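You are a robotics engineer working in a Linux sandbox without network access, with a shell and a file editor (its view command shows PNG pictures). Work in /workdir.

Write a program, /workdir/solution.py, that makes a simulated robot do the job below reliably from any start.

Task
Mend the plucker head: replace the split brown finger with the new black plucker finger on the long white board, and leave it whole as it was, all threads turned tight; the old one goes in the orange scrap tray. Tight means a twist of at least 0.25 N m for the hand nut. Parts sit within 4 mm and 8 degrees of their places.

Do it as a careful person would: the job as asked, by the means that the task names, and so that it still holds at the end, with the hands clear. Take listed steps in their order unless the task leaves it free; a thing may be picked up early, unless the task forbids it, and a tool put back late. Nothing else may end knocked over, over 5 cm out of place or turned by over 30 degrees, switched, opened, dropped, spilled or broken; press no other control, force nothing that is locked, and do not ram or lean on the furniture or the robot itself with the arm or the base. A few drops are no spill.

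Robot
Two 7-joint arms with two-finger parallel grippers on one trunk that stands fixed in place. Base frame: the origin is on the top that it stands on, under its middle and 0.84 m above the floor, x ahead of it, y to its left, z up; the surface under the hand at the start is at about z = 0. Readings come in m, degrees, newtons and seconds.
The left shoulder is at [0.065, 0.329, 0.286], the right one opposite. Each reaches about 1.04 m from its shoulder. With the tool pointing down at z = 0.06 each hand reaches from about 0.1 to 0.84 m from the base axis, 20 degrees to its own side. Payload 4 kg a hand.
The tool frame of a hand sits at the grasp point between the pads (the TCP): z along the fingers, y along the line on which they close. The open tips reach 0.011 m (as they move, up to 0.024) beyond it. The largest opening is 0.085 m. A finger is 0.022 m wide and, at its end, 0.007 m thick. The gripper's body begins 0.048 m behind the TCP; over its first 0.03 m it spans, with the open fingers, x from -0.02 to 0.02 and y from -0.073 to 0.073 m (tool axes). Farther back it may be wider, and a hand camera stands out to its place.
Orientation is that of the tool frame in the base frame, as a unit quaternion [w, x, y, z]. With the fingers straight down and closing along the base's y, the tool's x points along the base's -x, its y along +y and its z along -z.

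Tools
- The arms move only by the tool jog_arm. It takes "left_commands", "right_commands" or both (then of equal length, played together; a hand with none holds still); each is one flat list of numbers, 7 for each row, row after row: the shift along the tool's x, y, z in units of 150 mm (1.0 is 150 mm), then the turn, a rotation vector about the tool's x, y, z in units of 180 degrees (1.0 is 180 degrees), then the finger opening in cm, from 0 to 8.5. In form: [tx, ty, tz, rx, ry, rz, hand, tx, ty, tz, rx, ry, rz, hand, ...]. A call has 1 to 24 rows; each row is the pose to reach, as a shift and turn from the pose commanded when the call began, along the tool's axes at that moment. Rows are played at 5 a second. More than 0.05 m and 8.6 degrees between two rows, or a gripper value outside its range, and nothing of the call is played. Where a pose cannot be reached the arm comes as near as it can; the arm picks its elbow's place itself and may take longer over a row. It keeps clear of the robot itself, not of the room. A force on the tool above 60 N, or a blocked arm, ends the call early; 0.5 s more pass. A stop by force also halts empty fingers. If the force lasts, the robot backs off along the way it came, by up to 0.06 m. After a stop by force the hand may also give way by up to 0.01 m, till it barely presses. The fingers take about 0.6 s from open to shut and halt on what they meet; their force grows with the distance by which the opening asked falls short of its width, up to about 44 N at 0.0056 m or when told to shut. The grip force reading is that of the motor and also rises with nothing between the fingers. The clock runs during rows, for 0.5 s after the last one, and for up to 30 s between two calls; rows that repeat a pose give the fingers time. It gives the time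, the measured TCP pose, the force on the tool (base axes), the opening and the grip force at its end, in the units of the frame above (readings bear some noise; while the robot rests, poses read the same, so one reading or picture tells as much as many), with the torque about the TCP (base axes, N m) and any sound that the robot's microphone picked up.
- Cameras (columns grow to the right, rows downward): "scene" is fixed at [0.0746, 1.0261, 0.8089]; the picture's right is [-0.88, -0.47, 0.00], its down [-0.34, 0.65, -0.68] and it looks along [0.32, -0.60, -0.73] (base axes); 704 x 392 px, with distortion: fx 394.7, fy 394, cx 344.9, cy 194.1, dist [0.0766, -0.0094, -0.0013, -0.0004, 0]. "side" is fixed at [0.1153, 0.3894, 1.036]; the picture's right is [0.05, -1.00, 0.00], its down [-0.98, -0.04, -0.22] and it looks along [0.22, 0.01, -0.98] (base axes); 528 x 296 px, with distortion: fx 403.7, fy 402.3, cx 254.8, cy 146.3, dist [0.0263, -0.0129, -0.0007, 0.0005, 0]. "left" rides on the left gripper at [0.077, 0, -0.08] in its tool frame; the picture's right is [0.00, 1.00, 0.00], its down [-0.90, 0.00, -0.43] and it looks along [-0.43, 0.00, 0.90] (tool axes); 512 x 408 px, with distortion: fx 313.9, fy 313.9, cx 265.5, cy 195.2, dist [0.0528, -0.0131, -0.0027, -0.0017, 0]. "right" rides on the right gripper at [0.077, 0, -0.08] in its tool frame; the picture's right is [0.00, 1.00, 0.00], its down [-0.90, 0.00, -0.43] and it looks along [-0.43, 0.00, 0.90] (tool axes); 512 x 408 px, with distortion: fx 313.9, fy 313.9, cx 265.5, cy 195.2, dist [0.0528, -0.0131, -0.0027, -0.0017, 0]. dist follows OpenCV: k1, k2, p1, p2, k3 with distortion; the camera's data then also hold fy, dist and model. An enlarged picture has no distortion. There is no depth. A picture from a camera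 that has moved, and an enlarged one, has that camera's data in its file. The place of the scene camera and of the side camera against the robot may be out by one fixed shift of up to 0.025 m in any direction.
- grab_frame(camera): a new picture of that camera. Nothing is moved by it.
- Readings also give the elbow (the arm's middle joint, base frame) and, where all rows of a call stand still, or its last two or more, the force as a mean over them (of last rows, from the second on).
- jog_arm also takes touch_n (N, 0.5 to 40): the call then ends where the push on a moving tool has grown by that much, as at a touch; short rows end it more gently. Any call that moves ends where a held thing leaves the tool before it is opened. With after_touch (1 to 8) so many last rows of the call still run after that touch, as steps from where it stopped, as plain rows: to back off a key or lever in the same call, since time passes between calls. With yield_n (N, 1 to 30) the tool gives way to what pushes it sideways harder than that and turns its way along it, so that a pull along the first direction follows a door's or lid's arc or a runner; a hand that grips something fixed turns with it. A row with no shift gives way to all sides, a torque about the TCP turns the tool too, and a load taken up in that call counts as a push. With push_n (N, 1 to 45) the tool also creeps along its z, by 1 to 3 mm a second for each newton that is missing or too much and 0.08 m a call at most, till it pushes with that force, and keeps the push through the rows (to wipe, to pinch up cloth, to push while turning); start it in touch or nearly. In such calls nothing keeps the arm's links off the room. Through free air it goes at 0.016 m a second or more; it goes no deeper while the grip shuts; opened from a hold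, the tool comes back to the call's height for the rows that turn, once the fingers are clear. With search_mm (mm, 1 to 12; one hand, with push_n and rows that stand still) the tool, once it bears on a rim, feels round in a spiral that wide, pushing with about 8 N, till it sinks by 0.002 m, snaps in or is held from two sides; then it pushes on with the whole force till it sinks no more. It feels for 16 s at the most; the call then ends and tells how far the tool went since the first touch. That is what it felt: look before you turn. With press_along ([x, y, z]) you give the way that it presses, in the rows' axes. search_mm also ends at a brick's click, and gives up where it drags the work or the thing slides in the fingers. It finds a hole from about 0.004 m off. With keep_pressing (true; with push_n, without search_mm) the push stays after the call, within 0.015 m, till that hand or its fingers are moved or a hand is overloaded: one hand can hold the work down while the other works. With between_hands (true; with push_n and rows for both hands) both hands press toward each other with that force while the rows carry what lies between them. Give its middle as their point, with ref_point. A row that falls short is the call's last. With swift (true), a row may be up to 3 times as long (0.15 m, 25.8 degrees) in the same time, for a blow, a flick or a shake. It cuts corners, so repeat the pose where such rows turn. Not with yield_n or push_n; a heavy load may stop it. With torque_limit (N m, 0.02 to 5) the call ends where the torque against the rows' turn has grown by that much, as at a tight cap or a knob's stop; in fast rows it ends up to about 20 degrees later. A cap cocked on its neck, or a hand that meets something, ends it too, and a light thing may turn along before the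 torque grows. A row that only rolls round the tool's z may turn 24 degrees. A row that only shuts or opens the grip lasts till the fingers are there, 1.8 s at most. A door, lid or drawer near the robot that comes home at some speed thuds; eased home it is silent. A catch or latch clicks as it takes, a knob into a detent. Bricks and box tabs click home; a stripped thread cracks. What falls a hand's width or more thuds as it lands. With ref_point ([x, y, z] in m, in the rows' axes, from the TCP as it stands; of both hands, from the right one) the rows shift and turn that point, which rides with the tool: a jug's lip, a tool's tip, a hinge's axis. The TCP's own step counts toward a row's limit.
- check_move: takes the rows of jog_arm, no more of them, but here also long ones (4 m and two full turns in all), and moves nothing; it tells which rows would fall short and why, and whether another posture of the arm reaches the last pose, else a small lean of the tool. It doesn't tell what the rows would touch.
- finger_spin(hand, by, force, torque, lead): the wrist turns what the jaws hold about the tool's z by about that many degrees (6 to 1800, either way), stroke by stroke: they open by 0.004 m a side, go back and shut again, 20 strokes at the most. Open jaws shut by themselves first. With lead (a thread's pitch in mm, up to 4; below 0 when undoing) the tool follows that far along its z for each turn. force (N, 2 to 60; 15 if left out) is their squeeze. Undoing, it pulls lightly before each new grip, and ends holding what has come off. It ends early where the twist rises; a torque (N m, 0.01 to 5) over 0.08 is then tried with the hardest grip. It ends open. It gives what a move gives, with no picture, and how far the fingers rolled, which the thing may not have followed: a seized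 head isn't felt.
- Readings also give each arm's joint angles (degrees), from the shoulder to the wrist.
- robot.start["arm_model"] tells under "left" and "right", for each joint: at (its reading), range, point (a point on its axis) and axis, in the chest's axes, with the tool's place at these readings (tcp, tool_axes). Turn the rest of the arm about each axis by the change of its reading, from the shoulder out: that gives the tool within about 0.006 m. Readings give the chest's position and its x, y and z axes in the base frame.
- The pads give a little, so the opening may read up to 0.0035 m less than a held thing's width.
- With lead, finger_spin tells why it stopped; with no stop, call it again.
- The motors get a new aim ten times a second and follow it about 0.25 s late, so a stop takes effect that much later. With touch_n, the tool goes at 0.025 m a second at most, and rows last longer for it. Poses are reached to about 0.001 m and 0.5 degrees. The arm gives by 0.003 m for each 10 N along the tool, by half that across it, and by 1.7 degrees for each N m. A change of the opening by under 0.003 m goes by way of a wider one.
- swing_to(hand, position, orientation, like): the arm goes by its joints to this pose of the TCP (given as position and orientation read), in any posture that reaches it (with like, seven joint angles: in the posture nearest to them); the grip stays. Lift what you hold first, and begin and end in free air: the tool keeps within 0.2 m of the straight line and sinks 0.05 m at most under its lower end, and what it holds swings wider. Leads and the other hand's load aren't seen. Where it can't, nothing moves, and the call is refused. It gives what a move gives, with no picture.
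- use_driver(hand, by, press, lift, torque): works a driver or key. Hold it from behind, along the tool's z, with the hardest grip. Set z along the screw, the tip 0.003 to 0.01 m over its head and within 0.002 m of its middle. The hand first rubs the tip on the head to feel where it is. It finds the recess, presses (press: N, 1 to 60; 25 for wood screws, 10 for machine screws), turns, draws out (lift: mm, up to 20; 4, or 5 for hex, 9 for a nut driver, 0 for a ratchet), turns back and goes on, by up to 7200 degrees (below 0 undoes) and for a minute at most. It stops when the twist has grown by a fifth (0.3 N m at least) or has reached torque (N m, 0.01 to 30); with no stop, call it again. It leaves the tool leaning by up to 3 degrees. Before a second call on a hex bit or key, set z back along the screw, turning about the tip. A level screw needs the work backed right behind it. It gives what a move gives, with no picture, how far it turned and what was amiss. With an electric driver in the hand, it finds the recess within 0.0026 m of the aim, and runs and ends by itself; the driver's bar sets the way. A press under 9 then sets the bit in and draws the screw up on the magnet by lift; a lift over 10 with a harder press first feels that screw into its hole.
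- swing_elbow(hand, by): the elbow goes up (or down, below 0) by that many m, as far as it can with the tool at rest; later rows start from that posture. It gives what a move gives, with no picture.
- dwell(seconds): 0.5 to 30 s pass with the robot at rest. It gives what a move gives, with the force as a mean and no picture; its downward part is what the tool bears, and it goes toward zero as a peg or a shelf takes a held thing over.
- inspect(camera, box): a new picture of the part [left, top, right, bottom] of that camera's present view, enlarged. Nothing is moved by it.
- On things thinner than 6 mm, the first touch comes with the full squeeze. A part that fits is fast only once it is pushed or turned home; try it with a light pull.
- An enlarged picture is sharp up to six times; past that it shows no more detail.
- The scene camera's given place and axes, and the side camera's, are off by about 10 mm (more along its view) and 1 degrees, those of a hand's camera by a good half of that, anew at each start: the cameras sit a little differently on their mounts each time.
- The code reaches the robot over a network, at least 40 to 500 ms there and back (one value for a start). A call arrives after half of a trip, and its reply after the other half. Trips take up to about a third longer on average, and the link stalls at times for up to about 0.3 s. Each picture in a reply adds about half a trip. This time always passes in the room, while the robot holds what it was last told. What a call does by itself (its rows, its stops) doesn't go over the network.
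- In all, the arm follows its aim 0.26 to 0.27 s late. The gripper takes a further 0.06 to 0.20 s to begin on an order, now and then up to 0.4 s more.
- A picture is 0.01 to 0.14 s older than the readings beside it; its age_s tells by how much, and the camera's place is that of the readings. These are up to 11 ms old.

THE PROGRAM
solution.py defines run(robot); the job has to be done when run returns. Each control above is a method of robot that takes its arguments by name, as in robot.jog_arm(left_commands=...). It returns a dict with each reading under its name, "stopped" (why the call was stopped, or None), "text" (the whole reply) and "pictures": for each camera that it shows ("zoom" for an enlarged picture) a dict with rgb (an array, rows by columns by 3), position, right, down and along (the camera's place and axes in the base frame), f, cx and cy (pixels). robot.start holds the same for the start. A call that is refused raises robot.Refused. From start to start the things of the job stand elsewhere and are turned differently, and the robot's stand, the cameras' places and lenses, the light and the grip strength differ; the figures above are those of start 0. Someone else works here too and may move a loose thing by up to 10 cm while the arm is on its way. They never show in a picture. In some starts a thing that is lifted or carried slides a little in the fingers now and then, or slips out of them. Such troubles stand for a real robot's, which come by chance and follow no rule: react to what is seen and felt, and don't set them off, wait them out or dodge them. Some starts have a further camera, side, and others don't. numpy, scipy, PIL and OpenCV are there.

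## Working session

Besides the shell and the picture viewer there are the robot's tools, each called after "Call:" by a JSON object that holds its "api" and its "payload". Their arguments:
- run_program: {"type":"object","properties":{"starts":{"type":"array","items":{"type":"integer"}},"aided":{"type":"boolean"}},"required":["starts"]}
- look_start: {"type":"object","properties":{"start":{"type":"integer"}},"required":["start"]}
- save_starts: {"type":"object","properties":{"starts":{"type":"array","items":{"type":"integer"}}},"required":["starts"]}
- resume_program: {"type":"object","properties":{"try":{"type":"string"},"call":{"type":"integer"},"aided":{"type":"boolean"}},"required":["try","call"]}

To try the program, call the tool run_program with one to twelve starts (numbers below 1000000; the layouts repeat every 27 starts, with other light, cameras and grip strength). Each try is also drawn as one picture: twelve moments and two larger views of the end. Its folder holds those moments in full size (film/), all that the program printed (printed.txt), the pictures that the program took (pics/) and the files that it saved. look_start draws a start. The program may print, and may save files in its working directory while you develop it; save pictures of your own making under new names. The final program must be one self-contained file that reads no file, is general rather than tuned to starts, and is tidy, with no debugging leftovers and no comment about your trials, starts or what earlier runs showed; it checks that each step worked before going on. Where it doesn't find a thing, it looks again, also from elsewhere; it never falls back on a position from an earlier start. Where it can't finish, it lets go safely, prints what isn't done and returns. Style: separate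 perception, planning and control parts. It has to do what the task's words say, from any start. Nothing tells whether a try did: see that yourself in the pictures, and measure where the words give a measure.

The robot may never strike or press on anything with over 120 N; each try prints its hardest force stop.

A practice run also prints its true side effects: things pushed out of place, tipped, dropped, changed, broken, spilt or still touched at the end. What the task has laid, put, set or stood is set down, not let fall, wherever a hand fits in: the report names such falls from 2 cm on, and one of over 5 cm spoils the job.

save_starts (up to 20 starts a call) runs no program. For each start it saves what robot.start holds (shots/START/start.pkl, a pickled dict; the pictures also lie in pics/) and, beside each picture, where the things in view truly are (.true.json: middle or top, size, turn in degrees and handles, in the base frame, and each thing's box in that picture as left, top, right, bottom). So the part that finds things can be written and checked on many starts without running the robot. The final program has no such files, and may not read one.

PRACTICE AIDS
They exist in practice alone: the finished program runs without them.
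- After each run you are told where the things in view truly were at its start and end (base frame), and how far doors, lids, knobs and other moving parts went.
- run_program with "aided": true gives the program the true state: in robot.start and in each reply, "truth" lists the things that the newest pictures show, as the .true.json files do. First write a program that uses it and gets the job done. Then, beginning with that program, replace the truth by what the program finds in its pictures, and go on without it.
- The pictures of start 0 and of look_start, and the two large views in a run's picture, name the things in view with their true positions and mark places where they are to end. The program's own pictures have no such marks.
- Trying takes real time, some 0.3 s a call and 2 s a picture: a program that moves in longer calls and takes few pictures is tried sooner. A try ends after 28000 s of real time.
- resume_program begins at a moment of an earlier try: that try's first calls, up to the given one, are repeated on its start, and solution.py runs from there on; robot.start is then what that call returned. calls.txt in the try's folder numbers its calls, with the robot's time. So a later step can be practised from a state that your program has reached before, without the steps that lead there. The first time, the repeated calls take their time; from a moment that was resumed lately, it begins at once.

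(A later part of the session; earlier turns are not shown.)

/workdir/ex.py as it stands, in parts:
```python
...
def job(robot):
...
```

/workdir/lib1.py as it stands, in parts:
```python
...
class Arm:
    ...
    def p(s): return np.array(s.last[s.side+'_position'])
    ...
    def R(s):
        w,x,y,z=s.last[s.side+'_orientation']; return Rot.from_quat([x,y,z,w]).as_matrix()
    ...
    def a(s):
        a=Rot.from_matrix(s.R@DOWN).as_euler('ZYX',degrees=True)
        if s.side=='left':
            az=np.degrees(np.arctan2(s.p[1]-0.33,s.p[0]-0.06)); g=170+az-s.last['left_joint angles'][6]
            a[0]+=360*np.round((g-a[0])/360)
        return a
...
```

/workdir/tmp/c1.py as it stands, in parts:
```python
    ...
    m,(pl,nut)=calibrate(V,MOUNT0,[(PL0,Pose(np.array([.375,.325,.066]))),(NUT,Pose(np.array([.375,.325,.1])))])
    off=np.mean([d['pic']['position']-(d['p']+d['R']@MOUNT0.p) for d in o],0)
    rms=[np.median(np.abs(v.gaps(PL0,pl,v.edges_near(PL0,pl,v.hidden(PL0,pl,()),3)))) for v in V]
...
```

View /workdir/runs/012_start4/film.png

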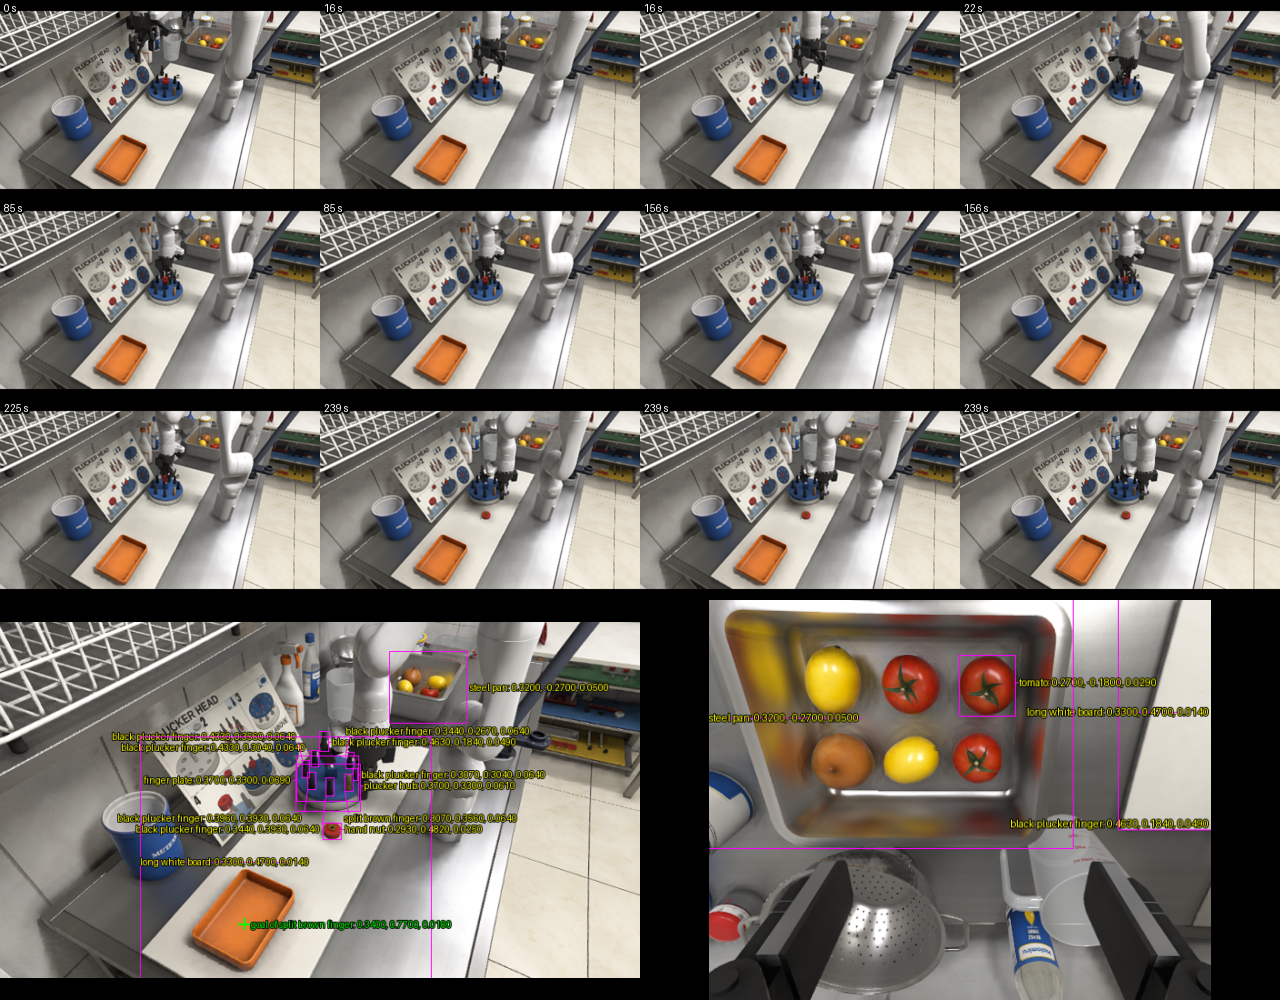

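```bash
cd /workdir; mkdir -p old; cp -r src old/src0; cat > src/a_base.py <<'E'
"""Mend the plucker head: swap its split brown finger for the new black one.

The left arm does the work and sees with its hand camera. The program looks over the bench,
picks the next step from what it sees, does it and looks again, so that a part that slipped
or was moved is simply found anew. Sections: geometry, perception, planning, control, job.
Lengths are in metres and angles in degrees unless a name says otherwise.
"""
from dataclasses import dataclass, field
from itertools import islice, product

import cv2
import numpy as np
from scipy.ndimage import map_coordinates
from scipy.optimize import least_squares
from scipy.spatial.transform import Rotation


class Setback(Exception):
    """A step went wrong in a way that looking again may put right."""


# ======================================================================================
# Geometry: poses, the shapes of the parts and of the hand, and what is known of the bench
# ======================================================================================

UP = np.array([0.0, 0.0, 1.0])
FINGERS_DOWN = np.diag([1.0, -1.0, -1.0])


def rotation(vector):
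    """Matrix of a rotation vector."""
    return cv2.Rodrigues(np.radians(np.asarray(vector, float)))[0]


def rotation_vector(matrix):
    return Rotation.from_matrix(matrix).as_rotvec(degrees=True)


def attitude(tilt, towards):
    """Rotation that tips the z axis towards a bearing and keeps the y axis level."""
    return rotation(towards * UP) @ rotation([0, tilt, 0])


def heading(angle):
    """Level unit vector at this bearing."""
    return np.array([np.cos(np.radians(angle)), np.sin(np.radians(angle)), 0.0])


def bearing(vector):
    return np.degrees(np.arctan2(vector[1], vector[0]))


def wrap(angle, period=360.0):
    return (angle + period / 2) % period - period / 2


def level_distance(a, b):
    return np.hypot(a[0] - b[0], a[1] - b[1])


@dataclass
class Pose:
    """A place and a rotation. A part's own z is its axis, pointing to its top."""
    p: np.ndarray = field(default_factory=lambda: np.zeros(3))
    R: np.ndarray = field(default_factory=lambda: np.eye(3))

    def __matmul__(self, other):
        return Pose(self.apply(other.p), self.R @ other.R)

    def apply(self, points):
        return np.asarray(points) @ self.R.T + self.p

    def inverse(self):
        return Pose(-self.R.T @ self.p, self.R.T)

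    def nudged(self, change):
        """Shifted by change[:3] and turned about its own place by change[3:]."""
        return Pose(self.p + change[:3], rotation(change[3:]) @ self.R)

    def spun(self, angle):
        """Turned about its own axis."""
        return Pose(self.p, self.R @ rotation(angle * UP))

    @property
    def axis(self):
        return self.R[:, 2]

    @property
    def tilt(self):
        return np.degrees(np.arccos(np.clip(self.R[2, 2], -1, 1)))

    @property
    def spin(self):
        return bearing(self.R[:, 0])


def tool_rotation(yaw, lean):
    """The tool pointing down with its camera towards yaw, its tips leaning that same way."""
    return attitude(-lean, yaw) @ FINGERS_DOWN


def stance_of(tool, near):
    """A tool pose as six numbers that blend well: place, lean as a level rotation vector, yaw.

    The yaw is counted through full turns, as the wrist does, and taken nearest to `near`.
    """
    lean = (180 - tool.tilt) * heading(bearing(tool.axis) - 90)
    yaw = bearing(rotation(-lean) @ tool.R[:, 0])
    return np.r_[tool.p, lean[:2], near + wrap(yaw - near)]


def pose_of(stance):
    return Pose(stance[:3], rotation([*stance[3:5], 0]) @ rotation(stance[5] * UP) @ FINGERS_DOWN)


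def raised(stance, height):
    return stance + [0, 0, height, 0, 0, 0]


def blend(start, goal, step, turn=7.0):
    """Stances on the straight way to the goal, no more than a step and a turn apart."""
    change = goal - start
    count = int(np.ceil(max(np.linalg.norm(change[:3]) / step, np.linalg.norm(change[3:]) / turn, 1)))
    return np.linspace(start, goal, count + 1)[1:]


def circle(radius, z, centre=(0, 0), count=24):
    angle = np.linspace(0, 2 * np.pi, count, endpoint=False)
    return np.c_[centre[0] + radius * np.cos(angle), centre[1] + radius * np.sin(angle), np.full(count, z)]


@dataclass(eq=False)
class Shape:
    """Something turned: convex sections (z0, r0, z1, r1) along its axis, perhaps with holes."""
    name: str
    colour: str
    sections: list
    holes: list = ()
    copies: list = ((0, 0),)

    def __post_init__(self):
        self.pieces = [np.vstack([circle(r, z, centre, 64 if r > 0.05 else 24) for z, r in ((z0, r0), (z1, r1))])
                       for centre in self.copies for z0, r0, z1, r1 in self.sections]
        self.points = np.vstack([*self.pieces, *self.holes])
        self.radius = np.linalg.norm(self.points[:, :2], axis=1).max()

    def lowest(self, pose):
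        return pose.apply(self.points)[:, 2].min()

    def resting(self, place, turn):
        """The pose with this rotation that just touches the level surface at the place."""
        return Pose(place - UP * self.lowest(Pose(R=turn)), turn)


@dataclass(eq=False)
class Part(Shape):
    """A shape that the hand moves."""
    width: float = 0.0      # between the pads
    pinch: float = 0.0      # where on its axis the pads aim
    backs: tuple = ()       # how far the TCP may stay behind that point, best first
    slant: int = 0          # the most that the tool may slant against its axis
    seat: float = 0.0       # height of its middle above the hub's underside when fitted
    entry: float = 0.0      # how far it slides down into that seat
    attitudes: list = ()    # ways that it may come to rest

    def grips(self, slant=180):
        """Poses of the part in the tool frame, the most natural first."""
        most = min(slant, self.slant)
        for angle, back in product(sorted(range(-most, most + 1, 5), key=abs), self.backs):
            turn = tool_rotation(0, angle)
            yield Pose(self.pinch * UP - back * turn[:, 2], turn).inverse()


SOCKETS = [0.068 * heading(45 * k)[:2] for k in range(8)]
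THREAD_PITCH, THREAD_LENGTH = 0.0015, 0.009
TRAY_SIZE, TRAY_FLOOR, TRAY_RIM = np.array([0.164, 0.124]), 0.004, 0.034
BOARD_THICKNESS = 0.014

FINGER = dict(sections=[(-0.035, 0.0085, -0.021, 0.0085), (-0.021, 0.013, -0.015, 0.013),
                        (-0.015, 0.0095, 0.035, 0.006)],
              width=0.017, pinch=0.006, backs=(0.014, 0.018, 0.022), slant=135, seat=0.050, entry=0.014,
              attitudes=[np.eye(3)] + [attitude(98, way) for way in range(0, 360, 30)]
              + [attitude(50, way) for way in range(0, 360, 60)])
NEW = Part("new finger", "black", **FINGER)
OLD = Part("split finger", "brown", **FINGER)
NUT = Part("hand nut", "red", [(-0.011, 0.0203, 0.011, 0.0203)],
           width=0.041, backs=(0.013, 0.017, 0.021), slant=135, seat=0.086, entry=0.018,
           attitudes=[np.eye(3)] + [attitude(90, way) for way in range(0, 180, 30)]
           + [attitude(40, way) for way in range(0, 360, 60)])
PLATE = Part("finger plate", "blue", [(-0.020, 0.092, -0.016, 0.092), (-0.016, 0.017, 0.020, 0.017)],
             holes=[circle(0.0105, -0.018, socket) for socket in SOCKETS],
             width=0.034, pinch=0.002, backs=(0.015,), slant=30, seat=0.055, entry=0.058,
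             attitudes=[attitude(0, spin) for spin in (0, 15, 30)])

# The hub's origin is the middle of its underside; its x axis points to the socket to be mended.
HUB = Shape("hub", "steel", [(0.0, 0.095, 0.029, 0.095), (0.029, 0.007, 0.093, 0.007)])
BARE_FINGER = [(0.029, 0.013, 0.035, 0.013), (0.035, 0.0095, 0.085, 0.006)]
COVERED_FINGER = [(0.039, 0.0095, 0.085, 0.006)]


def fingers_in(sockets, covered):
    """What shows of the fingers in these sockets, with or without the plate over them."""
    return Shape("fingers", "finger", COVERED_FINGER if covered else BARE_FINGER, copies=[SOCKETS[k] for k in sockets])


def tip_reach(width):
    """How far the jaws reach beyond the TCP at this opening."""
    return np.interp(width, [0.016, 0.03, 0.04, 0.06, 0.085], [0.024, 0.0233, 0.0223, 0.0187, 0.011])


def jaw_pieces(width):
    """Convex pieces of both jaws in the tool frame, each as the corners of two rectangles."""
    half, tip = width / 2, tip_reach(width)
    lofts = [((tip, 0.011, half, half + 0.0075), (tip - 0.038, 0.011, half, half + 0.0075)),
             ((tip - 0.010, 0.009, half, half + 0.013), (tip - 0.046, 0.014, half + 0.002, half + 0.022)),
             ((tip - 0.040, 0.014, half + 0.002, half + 0.024), (-0.062, 0.020, 0.004, min(0.073, half + 0.056)))]
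    return [np.array([(sx * x, side * y, z) for z, x, *ys in loft for y in ys for sx in (-1, 1)])
            for loft in lofts for side in (-1, 1)]


def hand_points(width):
    """Points on the outside of the hand in the tool frame: jaws, palm, body, camera and wrist."""
    points = []
    for near, far in (piece.reshape(2, 2, 2, 3) for piece in jaw_pieces(width)):
        corners = np.linspace(near, far, 5)
        points.append(np.linspace(corners[:, :, 0], corners[:, :, 1], 3).reshape(-1, 3))
    points.append(list(product((-0.02, 0, 0.02), np.linspace(-0.03, 0.03, 7), [-0.048])))
    points.append(list(product((0.05, 0.078, 0.106), (-0.022, 0, 0.022), (-0.07, -0.11))))
    points += [circle(0.042, -0.08), circle(0.048, -0.13), circle(0.06, -0.17, (0.03, 0)), circle(0.05, -0.25)]
    return np.vstack(points)


@dataclass
class Bench:
    """What is known of the things on the bench. A part that is missing from `parts` is not known."""
    hub: Pose = None
    tray: Pose = None
    parts: dict = field(default_factory=dict)
    room: np.ndarray = None     # rows of x, y and the distance from there to anything but bare board
    tight: bool = True

    @property
    def level(self):
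        """Height of the board."""
        return self.hub.p[2] if self.hub else BOARD_THICKNESS

    def seat(self, part):
        """The pose of a part when it is fitted."""
        centre = SOCKETS[0] if part in (OLD, NEW) else (0, 0)
        return self.hub @ Pose(np.array([*centre, part.seat]))

    def fitted(self, part, above=0.003):
        """Whether the part sits in its seat, or straight over it by no more than `above`."""
        pose, seat = self.parts.get(part), self.seat(part)
        return (pose is not None and pose.tilt < 8 and level_distance(pose.p, seat.p) < 0.004
                and pose.p[2] - seat.p[2] < above)

    def lies_on(self, part, base):
        """Whether the part is on the hub or the plate, whichever is given."""
        pose, under = self.parts.get(part), self.hub if base is HUB else self.parts.get(base)
        return (pose is not None and under is not None and level_distance(pose.p, under.p) < base.radius
                and pose.p[2] > base.lowest(under))

    def in_tray(self, part):
        pose = self.parts.get(part)
        return pose is not None and (np.abs(self.tray.inverse().apply(pose.p)) < [*TRAY_SIZE / 2, 0.045]).all()

    def things(self, but=()):
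        """Shapes and poses of the known things, with the seven sound fingers as one."""
        known = [(part, pose) for part, pose in self.parts.items() if part not in but]
        if self.hub and HUB not in but:
            known += [(HUB, self.hub), (fingers_in(range(1, 8), self.fitted(PLATE)), self.hub)]
        return known
E
cat > src/b_view.py <<'E'


# ======================================================================================
# Perception: colour classes, outlines, and fitting the parts' shapes to them
# ======================================================================================

GOOD_MATCH = 0.62


def grown(mask, pixels):
    kernel = cv2.getStructuringElement(cv2.MORPH_ELLIPSE, (2 * pixels + 1,) * 2)
    return cv2.dilate(mask.astype(np.uint8), kernel).astype(bool)


def balanced(rgb):
    """The picture, smoothed and scaled so that its white surfaces come out as 1, 1, 1."""
    image = cv2.GaussianBlur(rgb.astype(np.float32), (0, 0), 0.8)
    high, low = image.max(2), image.min(2)
    pale = (low > 0.7 * high) & (high > 0.5 * np.percentile(high, 90))
    unclipped = pale & (high < 245)
    cast = np.median(image[unclipped], 0) if unclipped.sum() > 500 else np.ones(3)
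    white = np.percentile(high[pale], 70) if pale.sum() > 500 else 200.0
    return image * (cast.mean() / cast / white).astype(np.float32)


def colour_classes(image):
    """Masks of the colours in the job."""
    hue, _, value = cv2.split(cv2.cvtColor(image, cv2.COLOR_RGB2HSV))
    strength = (value - image.min(2)) / (value + 0.05)
    around = cv2.morphologyEx(value, cv2.MORPH_CLOSE, np.ones((61, 61), np.uint8))
    warm = np.abs(hue - 30) < 18
    classes = {"blue": (np.abs(hue - 218) < 22) & (strength > 0.27),
               "red": (np.abs(wrap(hue)) < 12) & (strength > 0.24),
               "orange": warm & ((strength > 0.5) | (strength > 0.3) & (value > 0.65))}
    dark = ((value < 0.17) | (value < 0.33) & (value < 0.6 * around)) & ~(classes["blue"] | classes["red"])
    classes["brown"] = warm & (strength > 0.14) & (value < 0.65) & ~classes["orange"]
    classes["black"] = dark & ~(warm & (strength > 0.22))
    classes["finger"] = dark | classes["brown"] & (strength > 0.22)
    contrast = np.linalg.norm(np.gradient(cv2.GaussianBlur(value, (0, 0), 1.2)), axis=0) / value.clip(0.05)
    classes["bare"] = (value > 0.45) & (strength < 0.15) & (contrast < 0.03)
    return classes


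class Camera:
    """The hand camera: its lens, and its mount in the tool frame."""

    def __init__(self, picture, tool):
        self.K = np.array([[picture["f"], 0, picture["cx"]],
                           [0, picture.get("fy", picture["f"]), picture["cy"]], [0, 0, 1]])
        self.size = picture["rgb"].shape[:2]
        self.maps = cv2.initUndistortRectifyMap(self.K, np.array(picture.get("dist", np.zeros(5))), None,
                                                self.K, self.size[::-1], cv2.CV_32FC1)
        self.valid = ~grown(cv2.remap(np.ones(self.size, np.uint8), *self.maps, cv2.INTER_NEAREST) == 0, 2)
        axes = np.c_[picture["right"], picture["down"], picture["along"]]
        self.mount = tool.inverse() @ Pose(np.array(picture["position"]), Rotation.from_matrix(axes).as_matrix())


class View:
    """One picture of the hand camera, free of distortion, with the hand's state at that time."""

    def __init__(self, camera, rgb, tool, width):
        self.camera, self.tool, self.eye = camera, tool, tool @ camera.mount
        self.image = balanced(cv2.remap(np.ascontiguousarray(rgb), *camera.maps, cv2.INTER_LINEAR,
                                        borderMode=cv2.BORDER_REPLICATE))
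        self.classes = colour_classes(self.image)
        self.open = camera.valid & ~grown(self.paint([tool.apply(piece) for piece in jaw_pieces(width)]), 3)

    def project(self, points):
        local = (points - self.eye.p) @ self.eye.R
        return local[..., :2] / np.maximum(local[..., 2:], 0.01) * np.diag(self.camera.K)[:2] + self.camera.K[:2, 2]

    def on_plane(self, pixel, height):
        """Where the pixel's ray meets the level plane at this height."""
        ray = self.eye.R @ np.linalg.solve(self.camera.K, [*pixel, 1.0])
        return self.eye.p + ray * (height - self.eye.p[2]) / min(ray[2], -1e-3)

    def scale(self, place):
        """Pixels to the metre at this place."""
        return self.camera.K[0, 0] / np.linalg.norm(place - self.eye.p)

    def outline(self, points):
        pixels = self.project(points)
        return pixels[cv2.convexHull(pixels.astype(np.float32), returnPoints=False)[:, 0]]

    def paint(self, pieces, holes=()):
        """Mask of the pixels that these convex pieces cover."""
        mask = np.zeros(self.camera.size, np.uint8)
        for group, value in ((pieces, 1), (holes, 0)):
            for piece in group:
                cv2.fillConvexPoly(mask, np.round(self.outline(piece) * 8).astype(np.int32), value, cv2.LINE_8, 3)
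        return mask

    def silhouette(self, shape, pose):
        return self.paint(map(pose.apply, shape.pieces), map(pose.apply, shape.holes))

    def gaps(self, shape, pose, pixels):
        """Signed distance in pixels from the shape's silhouette, negative inside it."""
        def gap(points):
            corners = self.outline(pose.apply(points))
            side = np.roll(corners, -1, 0) - corners
            normal = side[:, ::-1] * [1, -1] / (np.linalg.norm(side, axis=1, keepdims=True) + 1e-9)
            return (pixels @ normal.T - (normal * corners).sum(1)).max(1)
        solid = np.min([gap(piece) for piece in shape.pieces], 0)
        return np.max([solid] + [-gap(hole) for hole in shape.holes], 0)


class Sight:
    """What a view shows of one colour, leaving out the jaws and the small things that are known."""

    def __init__(self, view, colour, things=()):
        self.view, self.open = view, view.open.copy()
        for shape, pose in things:
            if shape not in (HUB, PLATE):
                self.open &= ~grown(view.silhouette(shape, pose), 3)
        self.mask = cv2.medianBlur(view.classes[colour].astype(np.uint8), 3)
        self.edges = self._edges()

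    def _edges(self):
        """Border pixels of the colour, each moved to where the picture changes most."""
        border = np.array(np.nonzero((self.mask > cv2.erode(self.mask, np.ones((3, 3), np.uint8))) & self.open))
        slope = np.array(np.gradient(cv2.GaussianBlur(self.mask.astype(np.float32), (0, 0), 1.5)))[:, *border]
        normal = -slope / (np.linalg.norm(slope, axis=0) + 1e-9)
        steps = np.arange(-2.5, 3.6, 0.5)
        line = border[:, :, None] + normal[:, :, None] * steps
        profile = np.stack([map_coordinates(self.view.image[..., c], line, order=1, mode="nearest")
                            for c in range(3)], -1)
        change = np.linalg.norm(profile[:, 2:] - profile[:, :-2], axis=-1) ** 4 + 1e-12
        return (border + normal * (change @ steps[1:-1] / change.sum(1)))[::-1].T

    def edges_near(self, shape, pose, gate, most=160):
        pixels = self.edges[np.abs(self.view.gaps(shape, pose, self.edges)) < gate]
        return pixels[np.linspace(0, len(pixels) - 1, min(most, len(pixels))).astype(int)]

    def blobs(self):
        """Middle and area of each patch of the colour."""
        solid = cv2.morphologyEx(self.mask & self.open, cv2.MORPH_OPEN, np.ones((5, 5), np.uint8))
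        _, _, stats, middles = cv2.connectedComponentsWithStats(solid)
        return list(zip(middles[1:], stats[1:, cv2.CC_STAT_AREA]))

    def tally(self, shape, pose):
        """Counts of pixels inside the silhouette and on a rim round it: all, and those of the colour."""
        inside = self.view.silhouette(shape, pose)
        x, y, width, height = cv2.boundingRect(inside)
        window = np.s_[max(y - 6, 0):y + height + 6, max(x - 6, 0):x + width + 6]
        inside, visible, colour = inside[window] > 0, self.open[window], self.mask[window] > 0
        rim = grown(inside, 5) & ~grown(inside, 1)
        return np.array([np.count_nonzero(area & visible & kind) for area in (inside, rim) for kind in (True, colour)])


def match(shape, pose, sights):
    """How well the shape explains the pictures: 1 if it is all of its colour and its rim is not."""
    inside, hits, rim, spills = sum(sight.tally(shape, pose) for sight in sights)
    return hits / (inside + 20) - spills / (rim + 1)


def misfit(seen, gate):
    """Residuals of (view, shape, pose, pixels) that grow only slowly for stray edges."""
    gaps = np.concatenate([view.gaps(shape, pose, pixels) for view, shape, pose, pixels in seen]) / (gate / 4)
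    return 0.75 * np.sign(gaps) * np.sqrt(np.log1p(gaps ** 2))


def fit_pose(shape, guess, sights, spread, axes=np.eye(3)):
    """The pose near the guess whose silhouettes lie on the colour's edges in all the pictures.

    spread says how far the guess may be off in each shift and turn along the axes.
    """
    def pose(x):
        return guess.nudged(((x * spread).reshape(2, 3) @ axes.T).ravel())

    x = np.zeros(6)
    widest = max(spread[:3]) * max(sight.view.scale(guess.p) for sight in sights)
    for gate in np.geomspace(max(1.3 * widest, 8), 3, 3):
        edges = [(sight.view, sight.edges_near(shape, pose(x), gate)) for sight in sights]
        x = least_squares(lambda x: np.r_[x, misfit([(view, shape, pose(x), pixels) for view, pixels in edges], gate)],
                          x, max_nfev=12, ftol=1e-3).x
    return pose(x)


def calibrate(camera, views, plate, nut):
    """Fit the camera's mount to views of the whole head from several sides; returns the plate's pose."""
    shapes = [Shape("plate", PLATE.colour, PLATE.sections), NUT]
    sights = [(k, Sight(view, shape.colour)) for view in views for k, shape in enumerate(shapes)]
    spread, mount = np.r_[[0.006] * 3, [0.6] * 3, [0.02, 0.02, 0.02, 0, 0, 0] * 2], camera.mount

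    def poses(x):
        change = (x * spread).reshape(3, 6)
        camera.mount = mount.nudged(change[0])
        for view in views:
            view.eye = view.tool @ camera.mount
        return plate.nudged(change[1]), nut.nudged(change[2])

    def residuals(x):
        now = poses(x)
        return np.r_[x, misfit([(view, shapes[k], now[k], pixels) for view, k, pixels in edges], gate)]

    x = np.zeros(len(spread))
    for gate in (30, 12, 5, 3):
        edges = [(sight.view, k, sight.edges_near(shapes[k], poses(x)[k], gate)) for k, sight in sights]
        x = least_squares(residuals, x, max_nfev=12, ftol=1e-3).x
    return poses(x)[0]


def straightened(part, pose):
    """The pose without the little tilt that a fit leaves, or the spin that a round part does not show."""
    if part is PLATE:
        return Pose(pose.p, attitude(0, pose.spin)) if pose.tilt < 3 else pose
    tilt = 0 if pose.tilt < 8 else 180 if pose.tilt > 172 else pose.tilt
    return Pose(pose.p, attitude(tilt, bearing(pose.axis) if 0 < tilt < 180 else 0))


def supports(part, place, bench):
    """Heights at which the underside of a part at this place can be."""
    heights = [bench.level - BOARD_THICKNESS, bench.level]
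    bases = [pose for shape, pose in bench.things(but=[part]) if shape in (HUB, PLATE)]
    if not bench.hub or any(level_distance(place, pose.p) < HUB.radius + 0.025 for pose in bases):
        heights += list(bench.level + np.arange(0.015, 0.1, 0.015))
    return heights


def guesses_from_blob(part, sights, sight, middle, bench):
    """The likeliest few resting poses of a part that shows as a patch with this middle."""
    best = []
    for turn in part.attitudes:
        rise = -part.lowest(Pose(R=turn))
        poses = [Pose(sight.view.on_plane(middle, height + rise), turn) for height in supports(
            part, sight.view.on_plane(middle, bench.level + 0.04), bench)]
        best.append(max(((match(part, pose, sights), pose) for pose in poses), key=lambda pair: pair[0]))
    return [pose for score, pose in sorted(best, key=lambda pair: -pair[0])[:3] if score > 0.25]


def find_part(part, views, bench, expected=None):
    """Poses where the views show the part, best first. The expected pose is tried first."""
    sights = [Sight(view, part.colour, bench.things(but=[part])) for view in views]
    spread = [0.3 * part.radius + 0.005] * 3 + [5 if part is PLATE else 20] * 3

    def fitted(guess):
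        pose = straightened(part, fit_pose(part, guess, sights, spread))
        heights = supports(part, pose.p, bench)
        rests = heights[0] - 0.008 < part.lowest(pose) < heights[-1] + 0.012
        return match(part, pose, sights) * rests, pose

    found = [fitted(expected)] if expected else []
    if found and found[0][0] > 0.8:
        return [found[0][1]]
    for sight in sights:
        for middle, area in sight.blobs():
            place = sight.view.on_plane(middle, bench.level + 0.03)
            size = area / (np.pi * (part.radius * sight.view.scale(place)) ** 2)
            known = any(score > 0.8 and level_distance(place, pose.p) < 0.02 for score, pose in found)
            if 0.3 < size < 5 and on_bench(place) and not known:
                found += [fitted(guess) for guess in guesses_from_blob(part, sights, sight, middle, bench)]
    poses = []
    for score, pose in sorted(found, key=lambda pair: -pair[0]):
        if score > GOOD_MATCH and all(level_distance(pose.p, other.p) > 0.03 for other in poses):
            poses.append(pose)
    return poses


def on_bench(place):
    """Whether a place is on the part of the counter that the left hand can work on."""
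    return 0.12 < place[0] < 0.62 and -0.06 < place[1] < 0.96


def nut_way_up(pose, views, expected):
    """The nut's pose with its axis through its top. A brass ring marks the underside."""
    brass = []
    for view, end in product(views, (-1, 1)):
        line = view.eye.p - pose.p
        if end * pose.axis @ line > 0.5 * np.linalg.norm(line):
            face = view.paint([pose.apply(circle(0.0085, end * 0.011))], [pose.apply(circle(0.005, end * 0.011))])
            seen = view.open & (face > 0)
            if seen.sum() > 20:
                brass.append(end * (0.5 - view.classes["red"][seen].mean()))
    flipped = np.mean(brass) > 0 if brass else expected is not None and expected.axis @ pose.axis < 0
    return straightened(NUT, Pose(pose.p, pose.R @ FINGERS_DOWN)) if flipped else pose


def find_hub(views, bench, guess, covered):
    """The hub's pose from its ring of fingers, spun like the guess as nearly as the ring allows."""
    loose = [(part, pose) for part, pose in bench.parts.items() if not bench.fitted(part) or part is NUT]
    sights = [Sight(view, "finger", loose) for view in views]
    ring, sound = fingers_in(range(8), covered), fingers_in(range(1, 8), covered)
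    spread = [0.005, 0.005, 0.001, 0, 0, 4]
    hub = fit_pose(ring, guess, sights, spread)
    if match(sound, hub, sights) < GOOD_MATCH:
        places = sorted((sights[0].view.on_plane(middle, guess.p[2] + 0.05) for middle, _ in sights[0].blobs()),
                        key=lambda place: abs(level_distance(place, guess.p) - 0.068))[:4]
        hubs = [Pose(place - 0.068 * heading(way) - 0.05 * UP, attitude(0, guess.spin + wrap(way - guess.spin, 45)))
                for place in places for way in range(0, 360, 6)]
        hub = fit_pose(ring, max([hub] + hubs, key=lambda pose: match(ring, pose, sights)), sights, spread)
    return hub if match(ring, hub, sights) > 0.5 else None


def read_sockets(views, hub, covered):
    """For each socket, how much of a finger shows there and how much of that is brown."""
    shares = []
    for colour in ("finger", "brown"):
        sights = [Sight(view, colour) for view in views]
        tallies = [sum(sight.tally(fingers_in([k], covered), hub) for sight in sights) for k in range(8)]
        shares.append(np.array([hits / max(inside, 1) for inside, hits, _, _ in tallies]))
    return shares


def find_tray(views, bench):
    """The pose of the tray's underside, with x along its length, if a view shows all of it."""
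    trays = []
    for view in views:
        mask = cv2.morphologyEx(view.classes["orange"].astype(np.uint8), cv2.MORPH_OPEN, np.ones((3, 3), np.uint8))
        for contour in cv2.findContours(grown(mask & view.open, 1).astype(np.uint8), cv2.RETR_EXTERNAL,
                                        cv2.CHAIN_APPROX_SIMPLE)[0]:
            rim = np.array([view.on_plane(pixel, bench.level + TRAY_RIM)[:2] for pixel in cv2.convexHull(contour)[:, 0]])
            middle, size, angle = cv2.minAreaRect(rim.astype(np.float32))
            error = np.abs(np.sort(size)[::-1] - TRAY_SIZE).max()
            if error < 0.02 and on_bench(middle):
                trays.append((error, Pose(np.r_[middle, bench.level], attitude(0, angle + 90 * (size[0] < size[1])))))
    return min(trays, key=lambda pair: pair[0])[1] if trays else None


def measure_room(views, level, cell=0.005):
    """Rows of x, y and the distance from there to the nearest place that no view shows as bare."""
    grid = np.stack([*np.mgrid[0.1:0.6:cell, -0.1:1.0:cell]], -1)
    bare = np.zeros(grid.shape[:2], np.uint8)
    for view in views:
        pixels = view.project(np.dstack([grid, np.full(bare.shape, level)])).astype(np.float32)
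        mask = ~grown(~(view.classes["bare"] & view.open), 5)
        bare |= cv2.remap(mask.astype(np.uint8), pixels[..., 0], pixels[..., 1], cv2.INTER_NEAREST)
    return np.dstack([grid, cell * cv2.distanceTransform(bare, cv2.DIST_L2, 5)])[::2, ::2].reshape(-1, 3)


def check_grip(part, grip, view, bench):
    """The part's pose in the tool frame as the view shows it, or None if it does not show it well."""
    sights = [Sight(view, part.colour, bench.things(but=[part]))]
    spread = [0.005, 0.0004, 0.003, 1.5, 3, 2] if part is PLATE else [0.005, 0.0004, 0.002, 2, 8, 0]
    pose = fit_pose(part, view.tool @ grip, sights, spread, view.tool.R)
    return view.tool.inverse() @ pose if match(part, pose, sights) > GOOD_MATCH else None
E
python3 --version
```

```text
Python 3.13.15
```

```bash
cd /workdir; for s in 0 6 8 23; do echo == $s; grep -A1 "finger_spin" runs/012_start$s/log.txt | cut -c1-330 | tail -6; tail -3 runs/012_start$s/log.txt | cut -c1-250; tail -2 runs/012_start$s/printed.txt | cut -c1-300; done; echo; cat runs/013_start15/log.txt | cut -c1-300 | tail -22
```

```text
== 0
finger_spin {'by': -1800, 'lead': -1.5, 'force': 25} | t 221.1 p [0.3701, 0.3299, 0.1227] e [0. 0. 0.] ea [0. 0. 0.] F [-0.3 -0.1 -0.3] M [-0.01, -0.02, 0.02] w 0.0613 gf 0.0 J [56, 51, 94, 128, -55, 70, -171]  fingers rolled: -720.0 / strokes: 5
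    {'name': 'hand nut', 'centre': [0.37, 0.33, 0.109], 'size': [0.042, 0.04, 0.022], 'yaw': -31.0, 'tilt': 0, 'foot_top_z': [0.098, 0.12]} {'name': 'plucker hub', 'centre': [0.37, 0.33, 0.061], 'size': [0.19, 0.19, 0.093], 'yaw': -90.0, 'tilt': 0, 'foot_top_z': [0.014, 0.107]}
finger_spin {'by': -1800, 'lead': -1.5, 'force': 25} | t 244.5 p [0.3699, 0.3295, 0.1227] e [0. 0. 0.] ea [0. 0. 0.] F [ 0.1 -0.4 -0. ] M [0.01, -0.01, 0.01] w 0.0613 gf 0.0 J [39, 22, 52, 128, -28, 41, -48] it turns too hard, or the strokes slip, at about 1.31 N m fingers rolled: -22.0 / strokes: 2 / stopped: it turns too hard,
    {'name': 'hand nut', 'centre': [0.37, 0.33, 0.109], 'size': [0.042, 0.04, 0.022], 'yaw': -32.0, 'tilt': 0, 'foot_top_z': [0.098, 0.12]} {'name': 'plucker hub', 'centre': [0.37, 0.33, 0.061], 'size': [0.19, 0.19, 0.093], 'yaw': -90.0, 'tilt': 0, 'foot_top_z': [0.014, 0.107]}
finger_spin {'by': -1800, 'lead': -1.5, 'force': 25} | t 277.8 p [0.3695, 0.3295, 0.1223] e [0. 0. 0.] ea [0. 0. 0.] F [ 0.  -0.1  0. ] M [0.02, -0.01, 0.0] w 0.06 gf 0.1 J [30, 19, 38, 127, -20, 38, -27] it turns too hard, or the strokes slip, at about 1.21 N m fingers rolled: -88.0 / strokes: 4 / stopped: it turns too hard, or
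    {'name': 'hand nut', 'centre': [0.37, 0.33, 0.109], 'size': [0.042, 0.04, 0.022], 'yaw': -32.0, 'tilt': 0, 'foot_top_z': [0.098, 0.12]} {'name': 'plucker hub', 'centre': [0.37, 0.33, 0.061], 'size': [0.19, 0.19, 0.093], 'yaw': -90.0, 'tilt': 0, 'foot_top_z': [0.014, 0.107]}
   shot 3 nut held [('hand nut', [0.331, 0.399, 0.133], -61.0, 3)]
go [0.235 0.45  0.15 ] [214.4   0. ]  | t 284.0 p [0.235, 0.451, 0.1495] e [ 0.   1.  -0.5] ea [ 0.  -0.1  0.1] F [ 0.   0.  -0.9] M [0.0, 0.02, 0.02] w 0.0416 gf 43.9 J [9, 2, 46, 140, -2, 38, 5]  
go [0.235 0.45  0.05 ] [214.4   0. ]  | t 287.2 p [0.2364, 0.4511, 0.0802] e [ 1.4  1.1 30.2] ea [-0.1 -0.1 -0.1] F [-0.3  0.3 -0.7] M [-0.02, 0.0, 0.0] w 0.0416 gf 43.3 J [-64, 21, -37, 144, 35, 22, -38]  
HALT short
== 6
finger_spin {'by': -1800, 'lead': -1.5, 'force': 25} | t 85.9 p [0.3698, 0.3296, 0.1168] e [0. 0. 0.] ea [0. 0. 0.] F [-0.   0.1  0. ] M [-0.01, -0.04, 0.0] w 0.0618 gf 0.1 J [56, 46, 89, 129, -54, 63, -175]  fingers rolled: -780.0 / strokes: 5
    {'name': 'hand nut', 'centre': [0.37, 0.33, 0.103], 'size': [0.042, 0.04, 0.022], 'yaw': -31.0, 'tilt': 0, 'foot_top_z': [0.092, 0.114]} {'name': 'plucker hub', 'centre': [0.37, 0.33, 0.061], 'size': [0.19, 0.19, 0.093], 'yaw': -90.0, 'tilt': 0, 'foot_top_z': [0.014, 0.107]}
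finger_spin {'by': -1800, 'lead': -1.5, 'force': 25} | t 157.1 p [0.3702, 0.3296, 0.1201] e [0. 0. 0.] ea [0. 0. 0.] F [0.  0.  0.3] M [0.01, 0.01, -0.02] w 0.0618 gf 0.1 J [56, 48, 90, 128, -53, 65, -175]  fingers rolled: -720.0 / strokes: 5
    {'name': 'hand nut', 'centre': [0.37, 0.33, 0.106], 'size': [0.042, 0.04, 0.022], 'yaw': -31.0, 'tilt': 0, 'foot_top_z': [0.095, 0.117]} {'name': 'plucker hub', 'centre': [0.37, 0.33, 0.061], 'size': [0.19, 0.19, 0.093], 'yaw': -90.0, 'tilt': 0, 'foot_top_z': [0.014, 0.107]}
finger_spin {'by': -1800, 'lead': -1.5, 'force': 25} | t 226.1 p [0.3702, 0.3301, 0.1291] e [0. 0. 0.] ea [0. 0. 0.] F [ 0.9 -0.7  0. ] M [-0.03, 0.03, 0.02] w 0.0419 gf 33.8 J [56, 49, 94, 127, -54, 69, -172] it has come off its thread and is still held fingers rolled: -720.0 / strokes: 5 / stopped: it has come off its thread a
    {'name': 'hand nut', 'centre': [0.37, 0.33, 0.115], 'size': [0.042, 0.04, 0.022], 'yaw': -31.0, 'tilt': 0, 'foot_top_z': [0.104, 0.126]} {'name': 'plucker hub', 'centre': [0.37, 0.33, 0.061], 'size': [0.19, 0.19, 0.093], 'yaw': -90.0, 'tilt': 0, 'foot_top_z': [0.014, 0.107]}
   shot 3 nut held [('hand nut', [0.33, 0.4, 0.146], 110.0, 1)]
go [0.235 0.45  0.15 ] [214.4   0. ]  | t 236.9 p [0.2338, 0.4493, 0.1491] e [-1.2 -0.7 -0.9] ea [0.4 0.1 0.1] F [ 0.3 -0.2 -0.9] M [0.02, 0.01, -0.01] w 0.0419 gf 33.7 J [19, 1, 57, 141, -2, 38, 4]  
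go [0.235 0.45  0.05 ] [214.4   0. ]  | t 243.2 p [0.234, 0.45, 0.0818] e [-1.   0.  31.8] ea [ 0.1 -0.1 -0. ] F [-0.4  0.  -0.1] M [-0.01, -0.01, -0.02] w 0.0419 gf 33.7 J [-80, 28, -59, 144, 53, 31, -59]  
HALT short
== 8
finger_spin {'by': -1800, 'lead': -1.5, 'force': 25} | t 78.8 p [0.37, 0.33, 0.1164] e [0. 0. 0.] ea [0. 0. 0.] F [ 0.2 -0.1  0.1] M [-0.01, 0.0, 0.0] w 0.0616 gf 0.0 J [55, 46, 89, 129, -54, 63, -175]  fingers rolled: -780.0 / strokes: 5
    {'name': 'hand nut', 'centre': [0.37, 0.33, 0.103], 'size': [0.042, 0.04, 0.022], 'yaw': -30.0, 'tilt': 0, 'foot_top_z': [0.092, 0.114]} {'name': 'plucker hub', 'centre': [0.37, 0.33, 0.061], 'size': [0.19, 0.19, 0.093], 'yaw': -90.0, 'tilt': 0, 'foot_top_z': [0.014, 0.107]}
finger_spin {'by': -1800, 'lead': -1.5, 'force': 25} | t 149.8 p [0.3702, 0.3297, 0.1205] e [0. 0. 0.] ea [0. 0. 0.] F [ 0.  -0.  -0.2] M [-0.01, 0.0, -0.01] w 0.0616 gf 0.0 J [56, 48, 91, 128, -54, 66, -175]  fingers rolled: -720.0 / strokes: 5
    {'name': 'hand nut', 'centre': [0.37, 0.33, 0.106], 'size': [0.042, 0.04, 0.022], 'yaw': -30.0, 'tilt': 0, 'foot_top_z': [0.095, 0.117]} {'name': 'plucker hub', 'centre': [0.37, 0.33, 0.061], 'size': [0.19, 0.19, 0.093], 'yaw': -90.0, 'tilt': 0, 'foot_top_z': [0.014, 0.107]}
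finger_spin {'by': -1800, 'lead': -1.5, 'force': 25} | t 222.2 p [0.37, 0.3292, 0.1285] e [0. 0. 0.] ea [0. 0. 0.] F [-0.4 -0.1  0.3] M [0.0, -0.01, 0.0] w 0.0417 gf 30.3 J [57, 55, 98, 127, -56, 75, -171] it has come off its thread and is still held fingers rolled: -720.0 / strokes: 5 / stopped: it has come off its thread and i
    {'name': 'hand nut', 'centre': [0.37, 0.33, 0.114], 'size': [0.042, 0.04, 0.022], 'yaw': -29.0, 'tilt': 1, 'foot_top_z': [0.103, 0.126]} {'name': 'plucker hub', 'centre': [0.37, 0.33, 0.061], 'size': [0.19, 0.19, 0.093], 'yaw': -90.0, 'tilt': 0, 'foot_top_z': [0.014, 0.107]}
   shot 3 nut held [('hand nut', [0.329, 0.399, 0.145], 111.0, 1)]
go [0.235 0.45  0.15 ] [214.4   0. ]  | t 233.2 p [0.2329, 0.45, 0.1488] e [-2.1  0.  -1.2] ea [ 0.1 -0.1  0.4] F [ 0.5 -0.3  0. ] M [0.01, 0.01, -0.01] w 0.0417 gf 30.5 J [22, 2, 61, 141, -3, 38, 6]  
go [0.235 0.45  0.05 ] [214.4   0. ]  | t 240.9 p [0.2356, 0.4496, 0.0725] e [ 0.6 -0.4 22.5] ea [ 0.  -0.3  0.2] F [ 0.2  0.2 -0.3] M [0.01, -0.01, 0.02] w 0.0417 gf 30.8 J [-86, 53, -86, 145, 69, 58, -85]  
HALT short
== 23
finger_spin {'by': -1800, 'lead': -1.5, 'force': 25} | t 85.9 p [0.3698, 0.3299, 0.1163] e [0. 0. 0.] ea [0. 0. 0.] F [ 0.2 -0.   0. ] M [0.02, 0.03, -0.01] w 0.0611 gf 0.0 J [55, 47, 89, 129, -54, 64, -175]  fingers rolled: -780.0 / strokes: 5
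    {'name': 'hand nut', 'centre': [0.37, 0.33, 0.103], 'size': [0.042, 0.04, 0.022], 'yaw': -30.0, 'tilt': 0, 'foot_top_z': [0.092, 0.114]} {'name': 'plucker hub', 'centre': [0.37, 0.33, 0.061], 'size': [0.19, 0.19, 0.093], 'yaw': -90.0, 'tilt': 0, 'foot_top_z': [0.014, 0.107]}
finger_spin {'by': -1800, 'lead': -1.5, 'force': 25} | t 157.3 p [0.3699, 0.3296, 0.1199] e [0. 0. 0.] ea [0. 0. 0.] F [ 0.2 -0.1  0. ] M [-0.02, -0.01, -0.01] w 0.062 gf 0.0 J [56, 48, 91, 128, -54, 66, -175]  fingers rolled: -720.0 / strokes: 5
    {'name': 'hand nut', 'centre': [0.37, 0.33, 0.106], 'size': [0.042, 0.04, 0.022], 'yaw': -30.0, 'tilt': 0, 'foot_top_z': [0.095, 0.117]} {'name': 'plucker hub', 'centre': [0.37, 0.33, 0.061], 'size': [0.19, 0.19, 0.093], 'yaw': -90.0, 'tilt': 0, 'foot_top_z': [0.014, 0.107]}
finger_spin {'by': -1800, 'lead': -1.5, 'force': 25} | t 227.2 p [0.3698, 0.3294, 0.1281] e [0. 0. 0.] ea [0. 0. 0.] F [-0.5 -0.6 -0.5] M [-0.03, 0.01, -0.01] w 0.042 gf 42.8 J [57, 52, 96, 127, -55, 72, -172] it has come off its thread and is still held fingers rolled: -720.0 / strokes: 5 / stopped: it has come off its thread a
    {'name': 'hand nut', 'centre': [0.37, 0.33, 0.115], 'size': [0.042, 0.04, 0.022], 'yaw': -31.0, 'tilt': 1, 'foot_top_z': [0.103, 0.126]} {'name': 'plucker hub', 'centre': [0.37, 0.33, 0.061], 'size': [0.19, 0.19, 0.093], 'yaw': -90.0, 'tilt': 0, 'foot_top_z': [0.014, 0.107]}
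   shot 3 nut held [('hand nut', [0.329, 0.4, 0.146], 110.0, 1)]
go [0.235 0.45  0.15 ] [214.4   0. ]  | t 238.9 p [0.234, 0.4491, 0.1508] e [-1.  -0.9  0.8] ea [0.  0.1 0.1] F [ 0.5  0.  -0.8] M [0.04, -0.02, 0.0] w 0.042 gf 43.0 J [21, 1, 58, 140, -1, 38, 4]  
go [0.235 0.45  0.05 ] [214.4   0. ]  | t 245.2 p [0.2342, 0.4499, 0.0806] e [-0.8 -0.1 30.6] ea [-0.1  0.1  0. ] F [-0.2  0.2  0.5] M [-0.02, -0.01, 0.0] w 0.042 gf 42.1 J [-77, 27, -56, 145, 51, 29, -57]  
HALT short

hand 0 {'push_n': 8, 'search_mm': 4} | t 383.9 p [0.3697, 0.33, 0.1225] e [0. 0. 0.] ea [-0.8 -0.5  0.3] F [ 0.2 -0.   7. ] M [0.1, -0.01, 0.05] w 0.042 gf 41.8 J [0, 17, 1, 126, -1, 36, 2]  
None  [([0.37, 0.33, 0.109], 89.0, 0), ([0.37, 0.33, 0.061], -90.0, 0)]
turn | t 386.9 p [0.3702, 0.3305, 0.1221] e [0. 0. 0.] ea [0. 0. 0.] F [0.8 4.4 5.9] M [0.22, -0.24, 0.04] w 0.042 gf 41.5 J [-17, 19, -21, 125, 11, 36, 78]  
[([0.37, 0.33, 0.109], 0.0, 0), ([0.37, 0.33, 0.061], -90.0, 0)]
turn | t 389.9 p [0.3705, 0.3298, 0.1215] e [0. 0. 0.] ea [0. 0. 0.] F [2.3 3.7 6.2] M [0.17, -0.01, 0.06] w 0.042 gf 41.5 J [-35, 25, -46, 125, 28, 40, 150]  
[([0.37, 0.33, 0.108], -91.0, 0), ([0.37, 0.33, 0.061], -90.0, 0)]
pull | t 391.1 p [0.3706, 0.3298, 0.1215] e [0. 0. 0.] ea [0. 0. 0.] F [-0.5 -0.7  0.5] M [-0.02, 0.0, 0.01] w 0.042 gf 41.7 J [-35, 25, -46, 125, 28, 40, 150] stopped in row 3 (left hand): the force on the tool changed  stopped in row 3 (left hand): the force on the tool changed by as much as was a
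[([0.37, 0.33, 0.108], -91.0, 0), ([0.37, 0.33, 0.061], -90.0, 0)]
finger_spin {'by': 1800, 'lead': 1.5, 'force': 20, 'torque': 0.4} | t 452.4 p [0.3699, 0.33, 0.1194] e [0. 0. 0.] ea [0. 0. 0.] F [ 0.2 -0.   0.1] M [-0.02, 0.03, -0.02] w 0.0617 gf 0.1 J [-52, 51, -85, 125, 59, 65, 175]  fingers rolled: 780.0 / strokes: 5
None fingers rolled: 780.0 / strokes: 5 [([0.37, 0.33, 0.105], -151.0, 0), ([0.37, 0.33, 0.061], -90.0, 0)]
finger_spin {'by': 1800, 'lead': 1.5, 'force': 20, 'torque': 0.4} | t 512.6 p [0.3699, 0.3303, 0.1166] e [0. 0. 0.] ea [0. 0. 0.] F [ 0.3  0.1 -0.1] M [0.02, -0.01, 0.0] w 0.0617 gf 0.1 J [-52, 53, -86, 125, 60, 66, 175]  fingers rolled: 720.0 / strokes: 5
None fingers rolled: 720.0 / strokes: 5 [([0.37, 0.33, 0.102], -151.0, 0), ([0.37, 0.33, 0.061], -90.0, 0)]
finger_spin {'by': 1800, 'lead': 1.5, 'force': 20, 'torque': 0.4} | t 566.5 p [0.3698, 0.3299, 0.114] e [0. 0. 0.] ea [0. 0. 0.] F [ 0.1 -0.1 -0. ] M [-0.01, -0.03, -0.02] w 0.0622 gf 0.1 J [-45, 34, -62, 125, 42, 46, 110] the twist at the wrist rose to the torque asked for fingers rolled: 500.0 / s
the twist at the wrist rose to the torque asked for fingers rolled: 500.0 / strokes: 5 / stopped: the twist at the wrist rose to the torque asked for [([0.37, 0.33, 0.1], 58.0, 0), ([0.37, 0.33, 0.061], -90.0, 0)]
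hand 0  | t 568.2 p [0.3698, 0.3299, 0.1138] e [ 0.   0.  -0.2] ea [-0.1 -0.   0.1] F [ 0.2 -0.1  0.2] M [0.04, -0.1, 0.11] w 0.0403 gf 42.2 J [-45, 34, -62, 125, 42, 46, 110]  
tight | t 569.4 p [0.3697, 0.3299, 0.1136] e [0. 0. 0.] ea [0. 0. 0.] F [ 0.5 -0.1  0.9] M [-0.66, -0.24, -0.21] w 0.0403 gf 41.0 J [-45, 34, -63, 125, 43, 46, 111] stopped in row 4 (left hand): the torque grew by the amount  stopped in row 4 (left hand): the torque grew by the amount asked; the com
[([0.37, 0.33, 0.1], 58.0, 0), ([0.37, 0.33, 0.061], -90.0, 0)]
hand 0  | t 570.6 p [0.3699, 0.3298, 0.1134] e [ 0.2 -0.1 -0.2] ea [0.4 0.1 0. ] F [ 0.3 -0.2  0.4] M [-0.54, -0.38, 0.15] w 0.0403 gf 40.5 J [-45, 34, -63, 125, 43, 46, 111]  
[([0.37, 0.33, 0.1], 58.0, 0), ([0.37, 0.33, 0.061], -90.0, 0)]
hand 5.5  | t 571.8 p [0.3698, 0.3299, 0.1134] e [ 0.1  0.  -0.2] ea [0.5 0.1 0. ] F [ 0.1 -0.  -0.1] M [0.02, 0.0, 0.0] w 0.0548 gf 0.1 J [-45, 34, -63, 125, 43, 46, 111]  
go [0.3698 0.3299 0.15  ] [22.4  0. ]  | t 572.6 p [0.3705, 0.3288, 0.1489] e [ 0.7 -1.1 -1.1] ea [0.4 0.1 0.1] F [ 0.  -0.4 -1. ] M [-0.02, 0.04, 0.02] w 0.0548 gf 0.0 J [-50, 30, -68, 122, 37, 51, 116]  
go [0.32 0.33 0.25] [180.   0.]  | t 577.7 p [0.3199, 0.3296, 0.2499] e [-0.1 -0.4 -0.1] ea [ 0.6 -0.   0.5] F [-0.2  0.4  0.3] M [0.0, 0.02, -0.01] w 0.0548 gf 0.0 J [-48, -1, -45, 119, -1, 62, 3]  
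```

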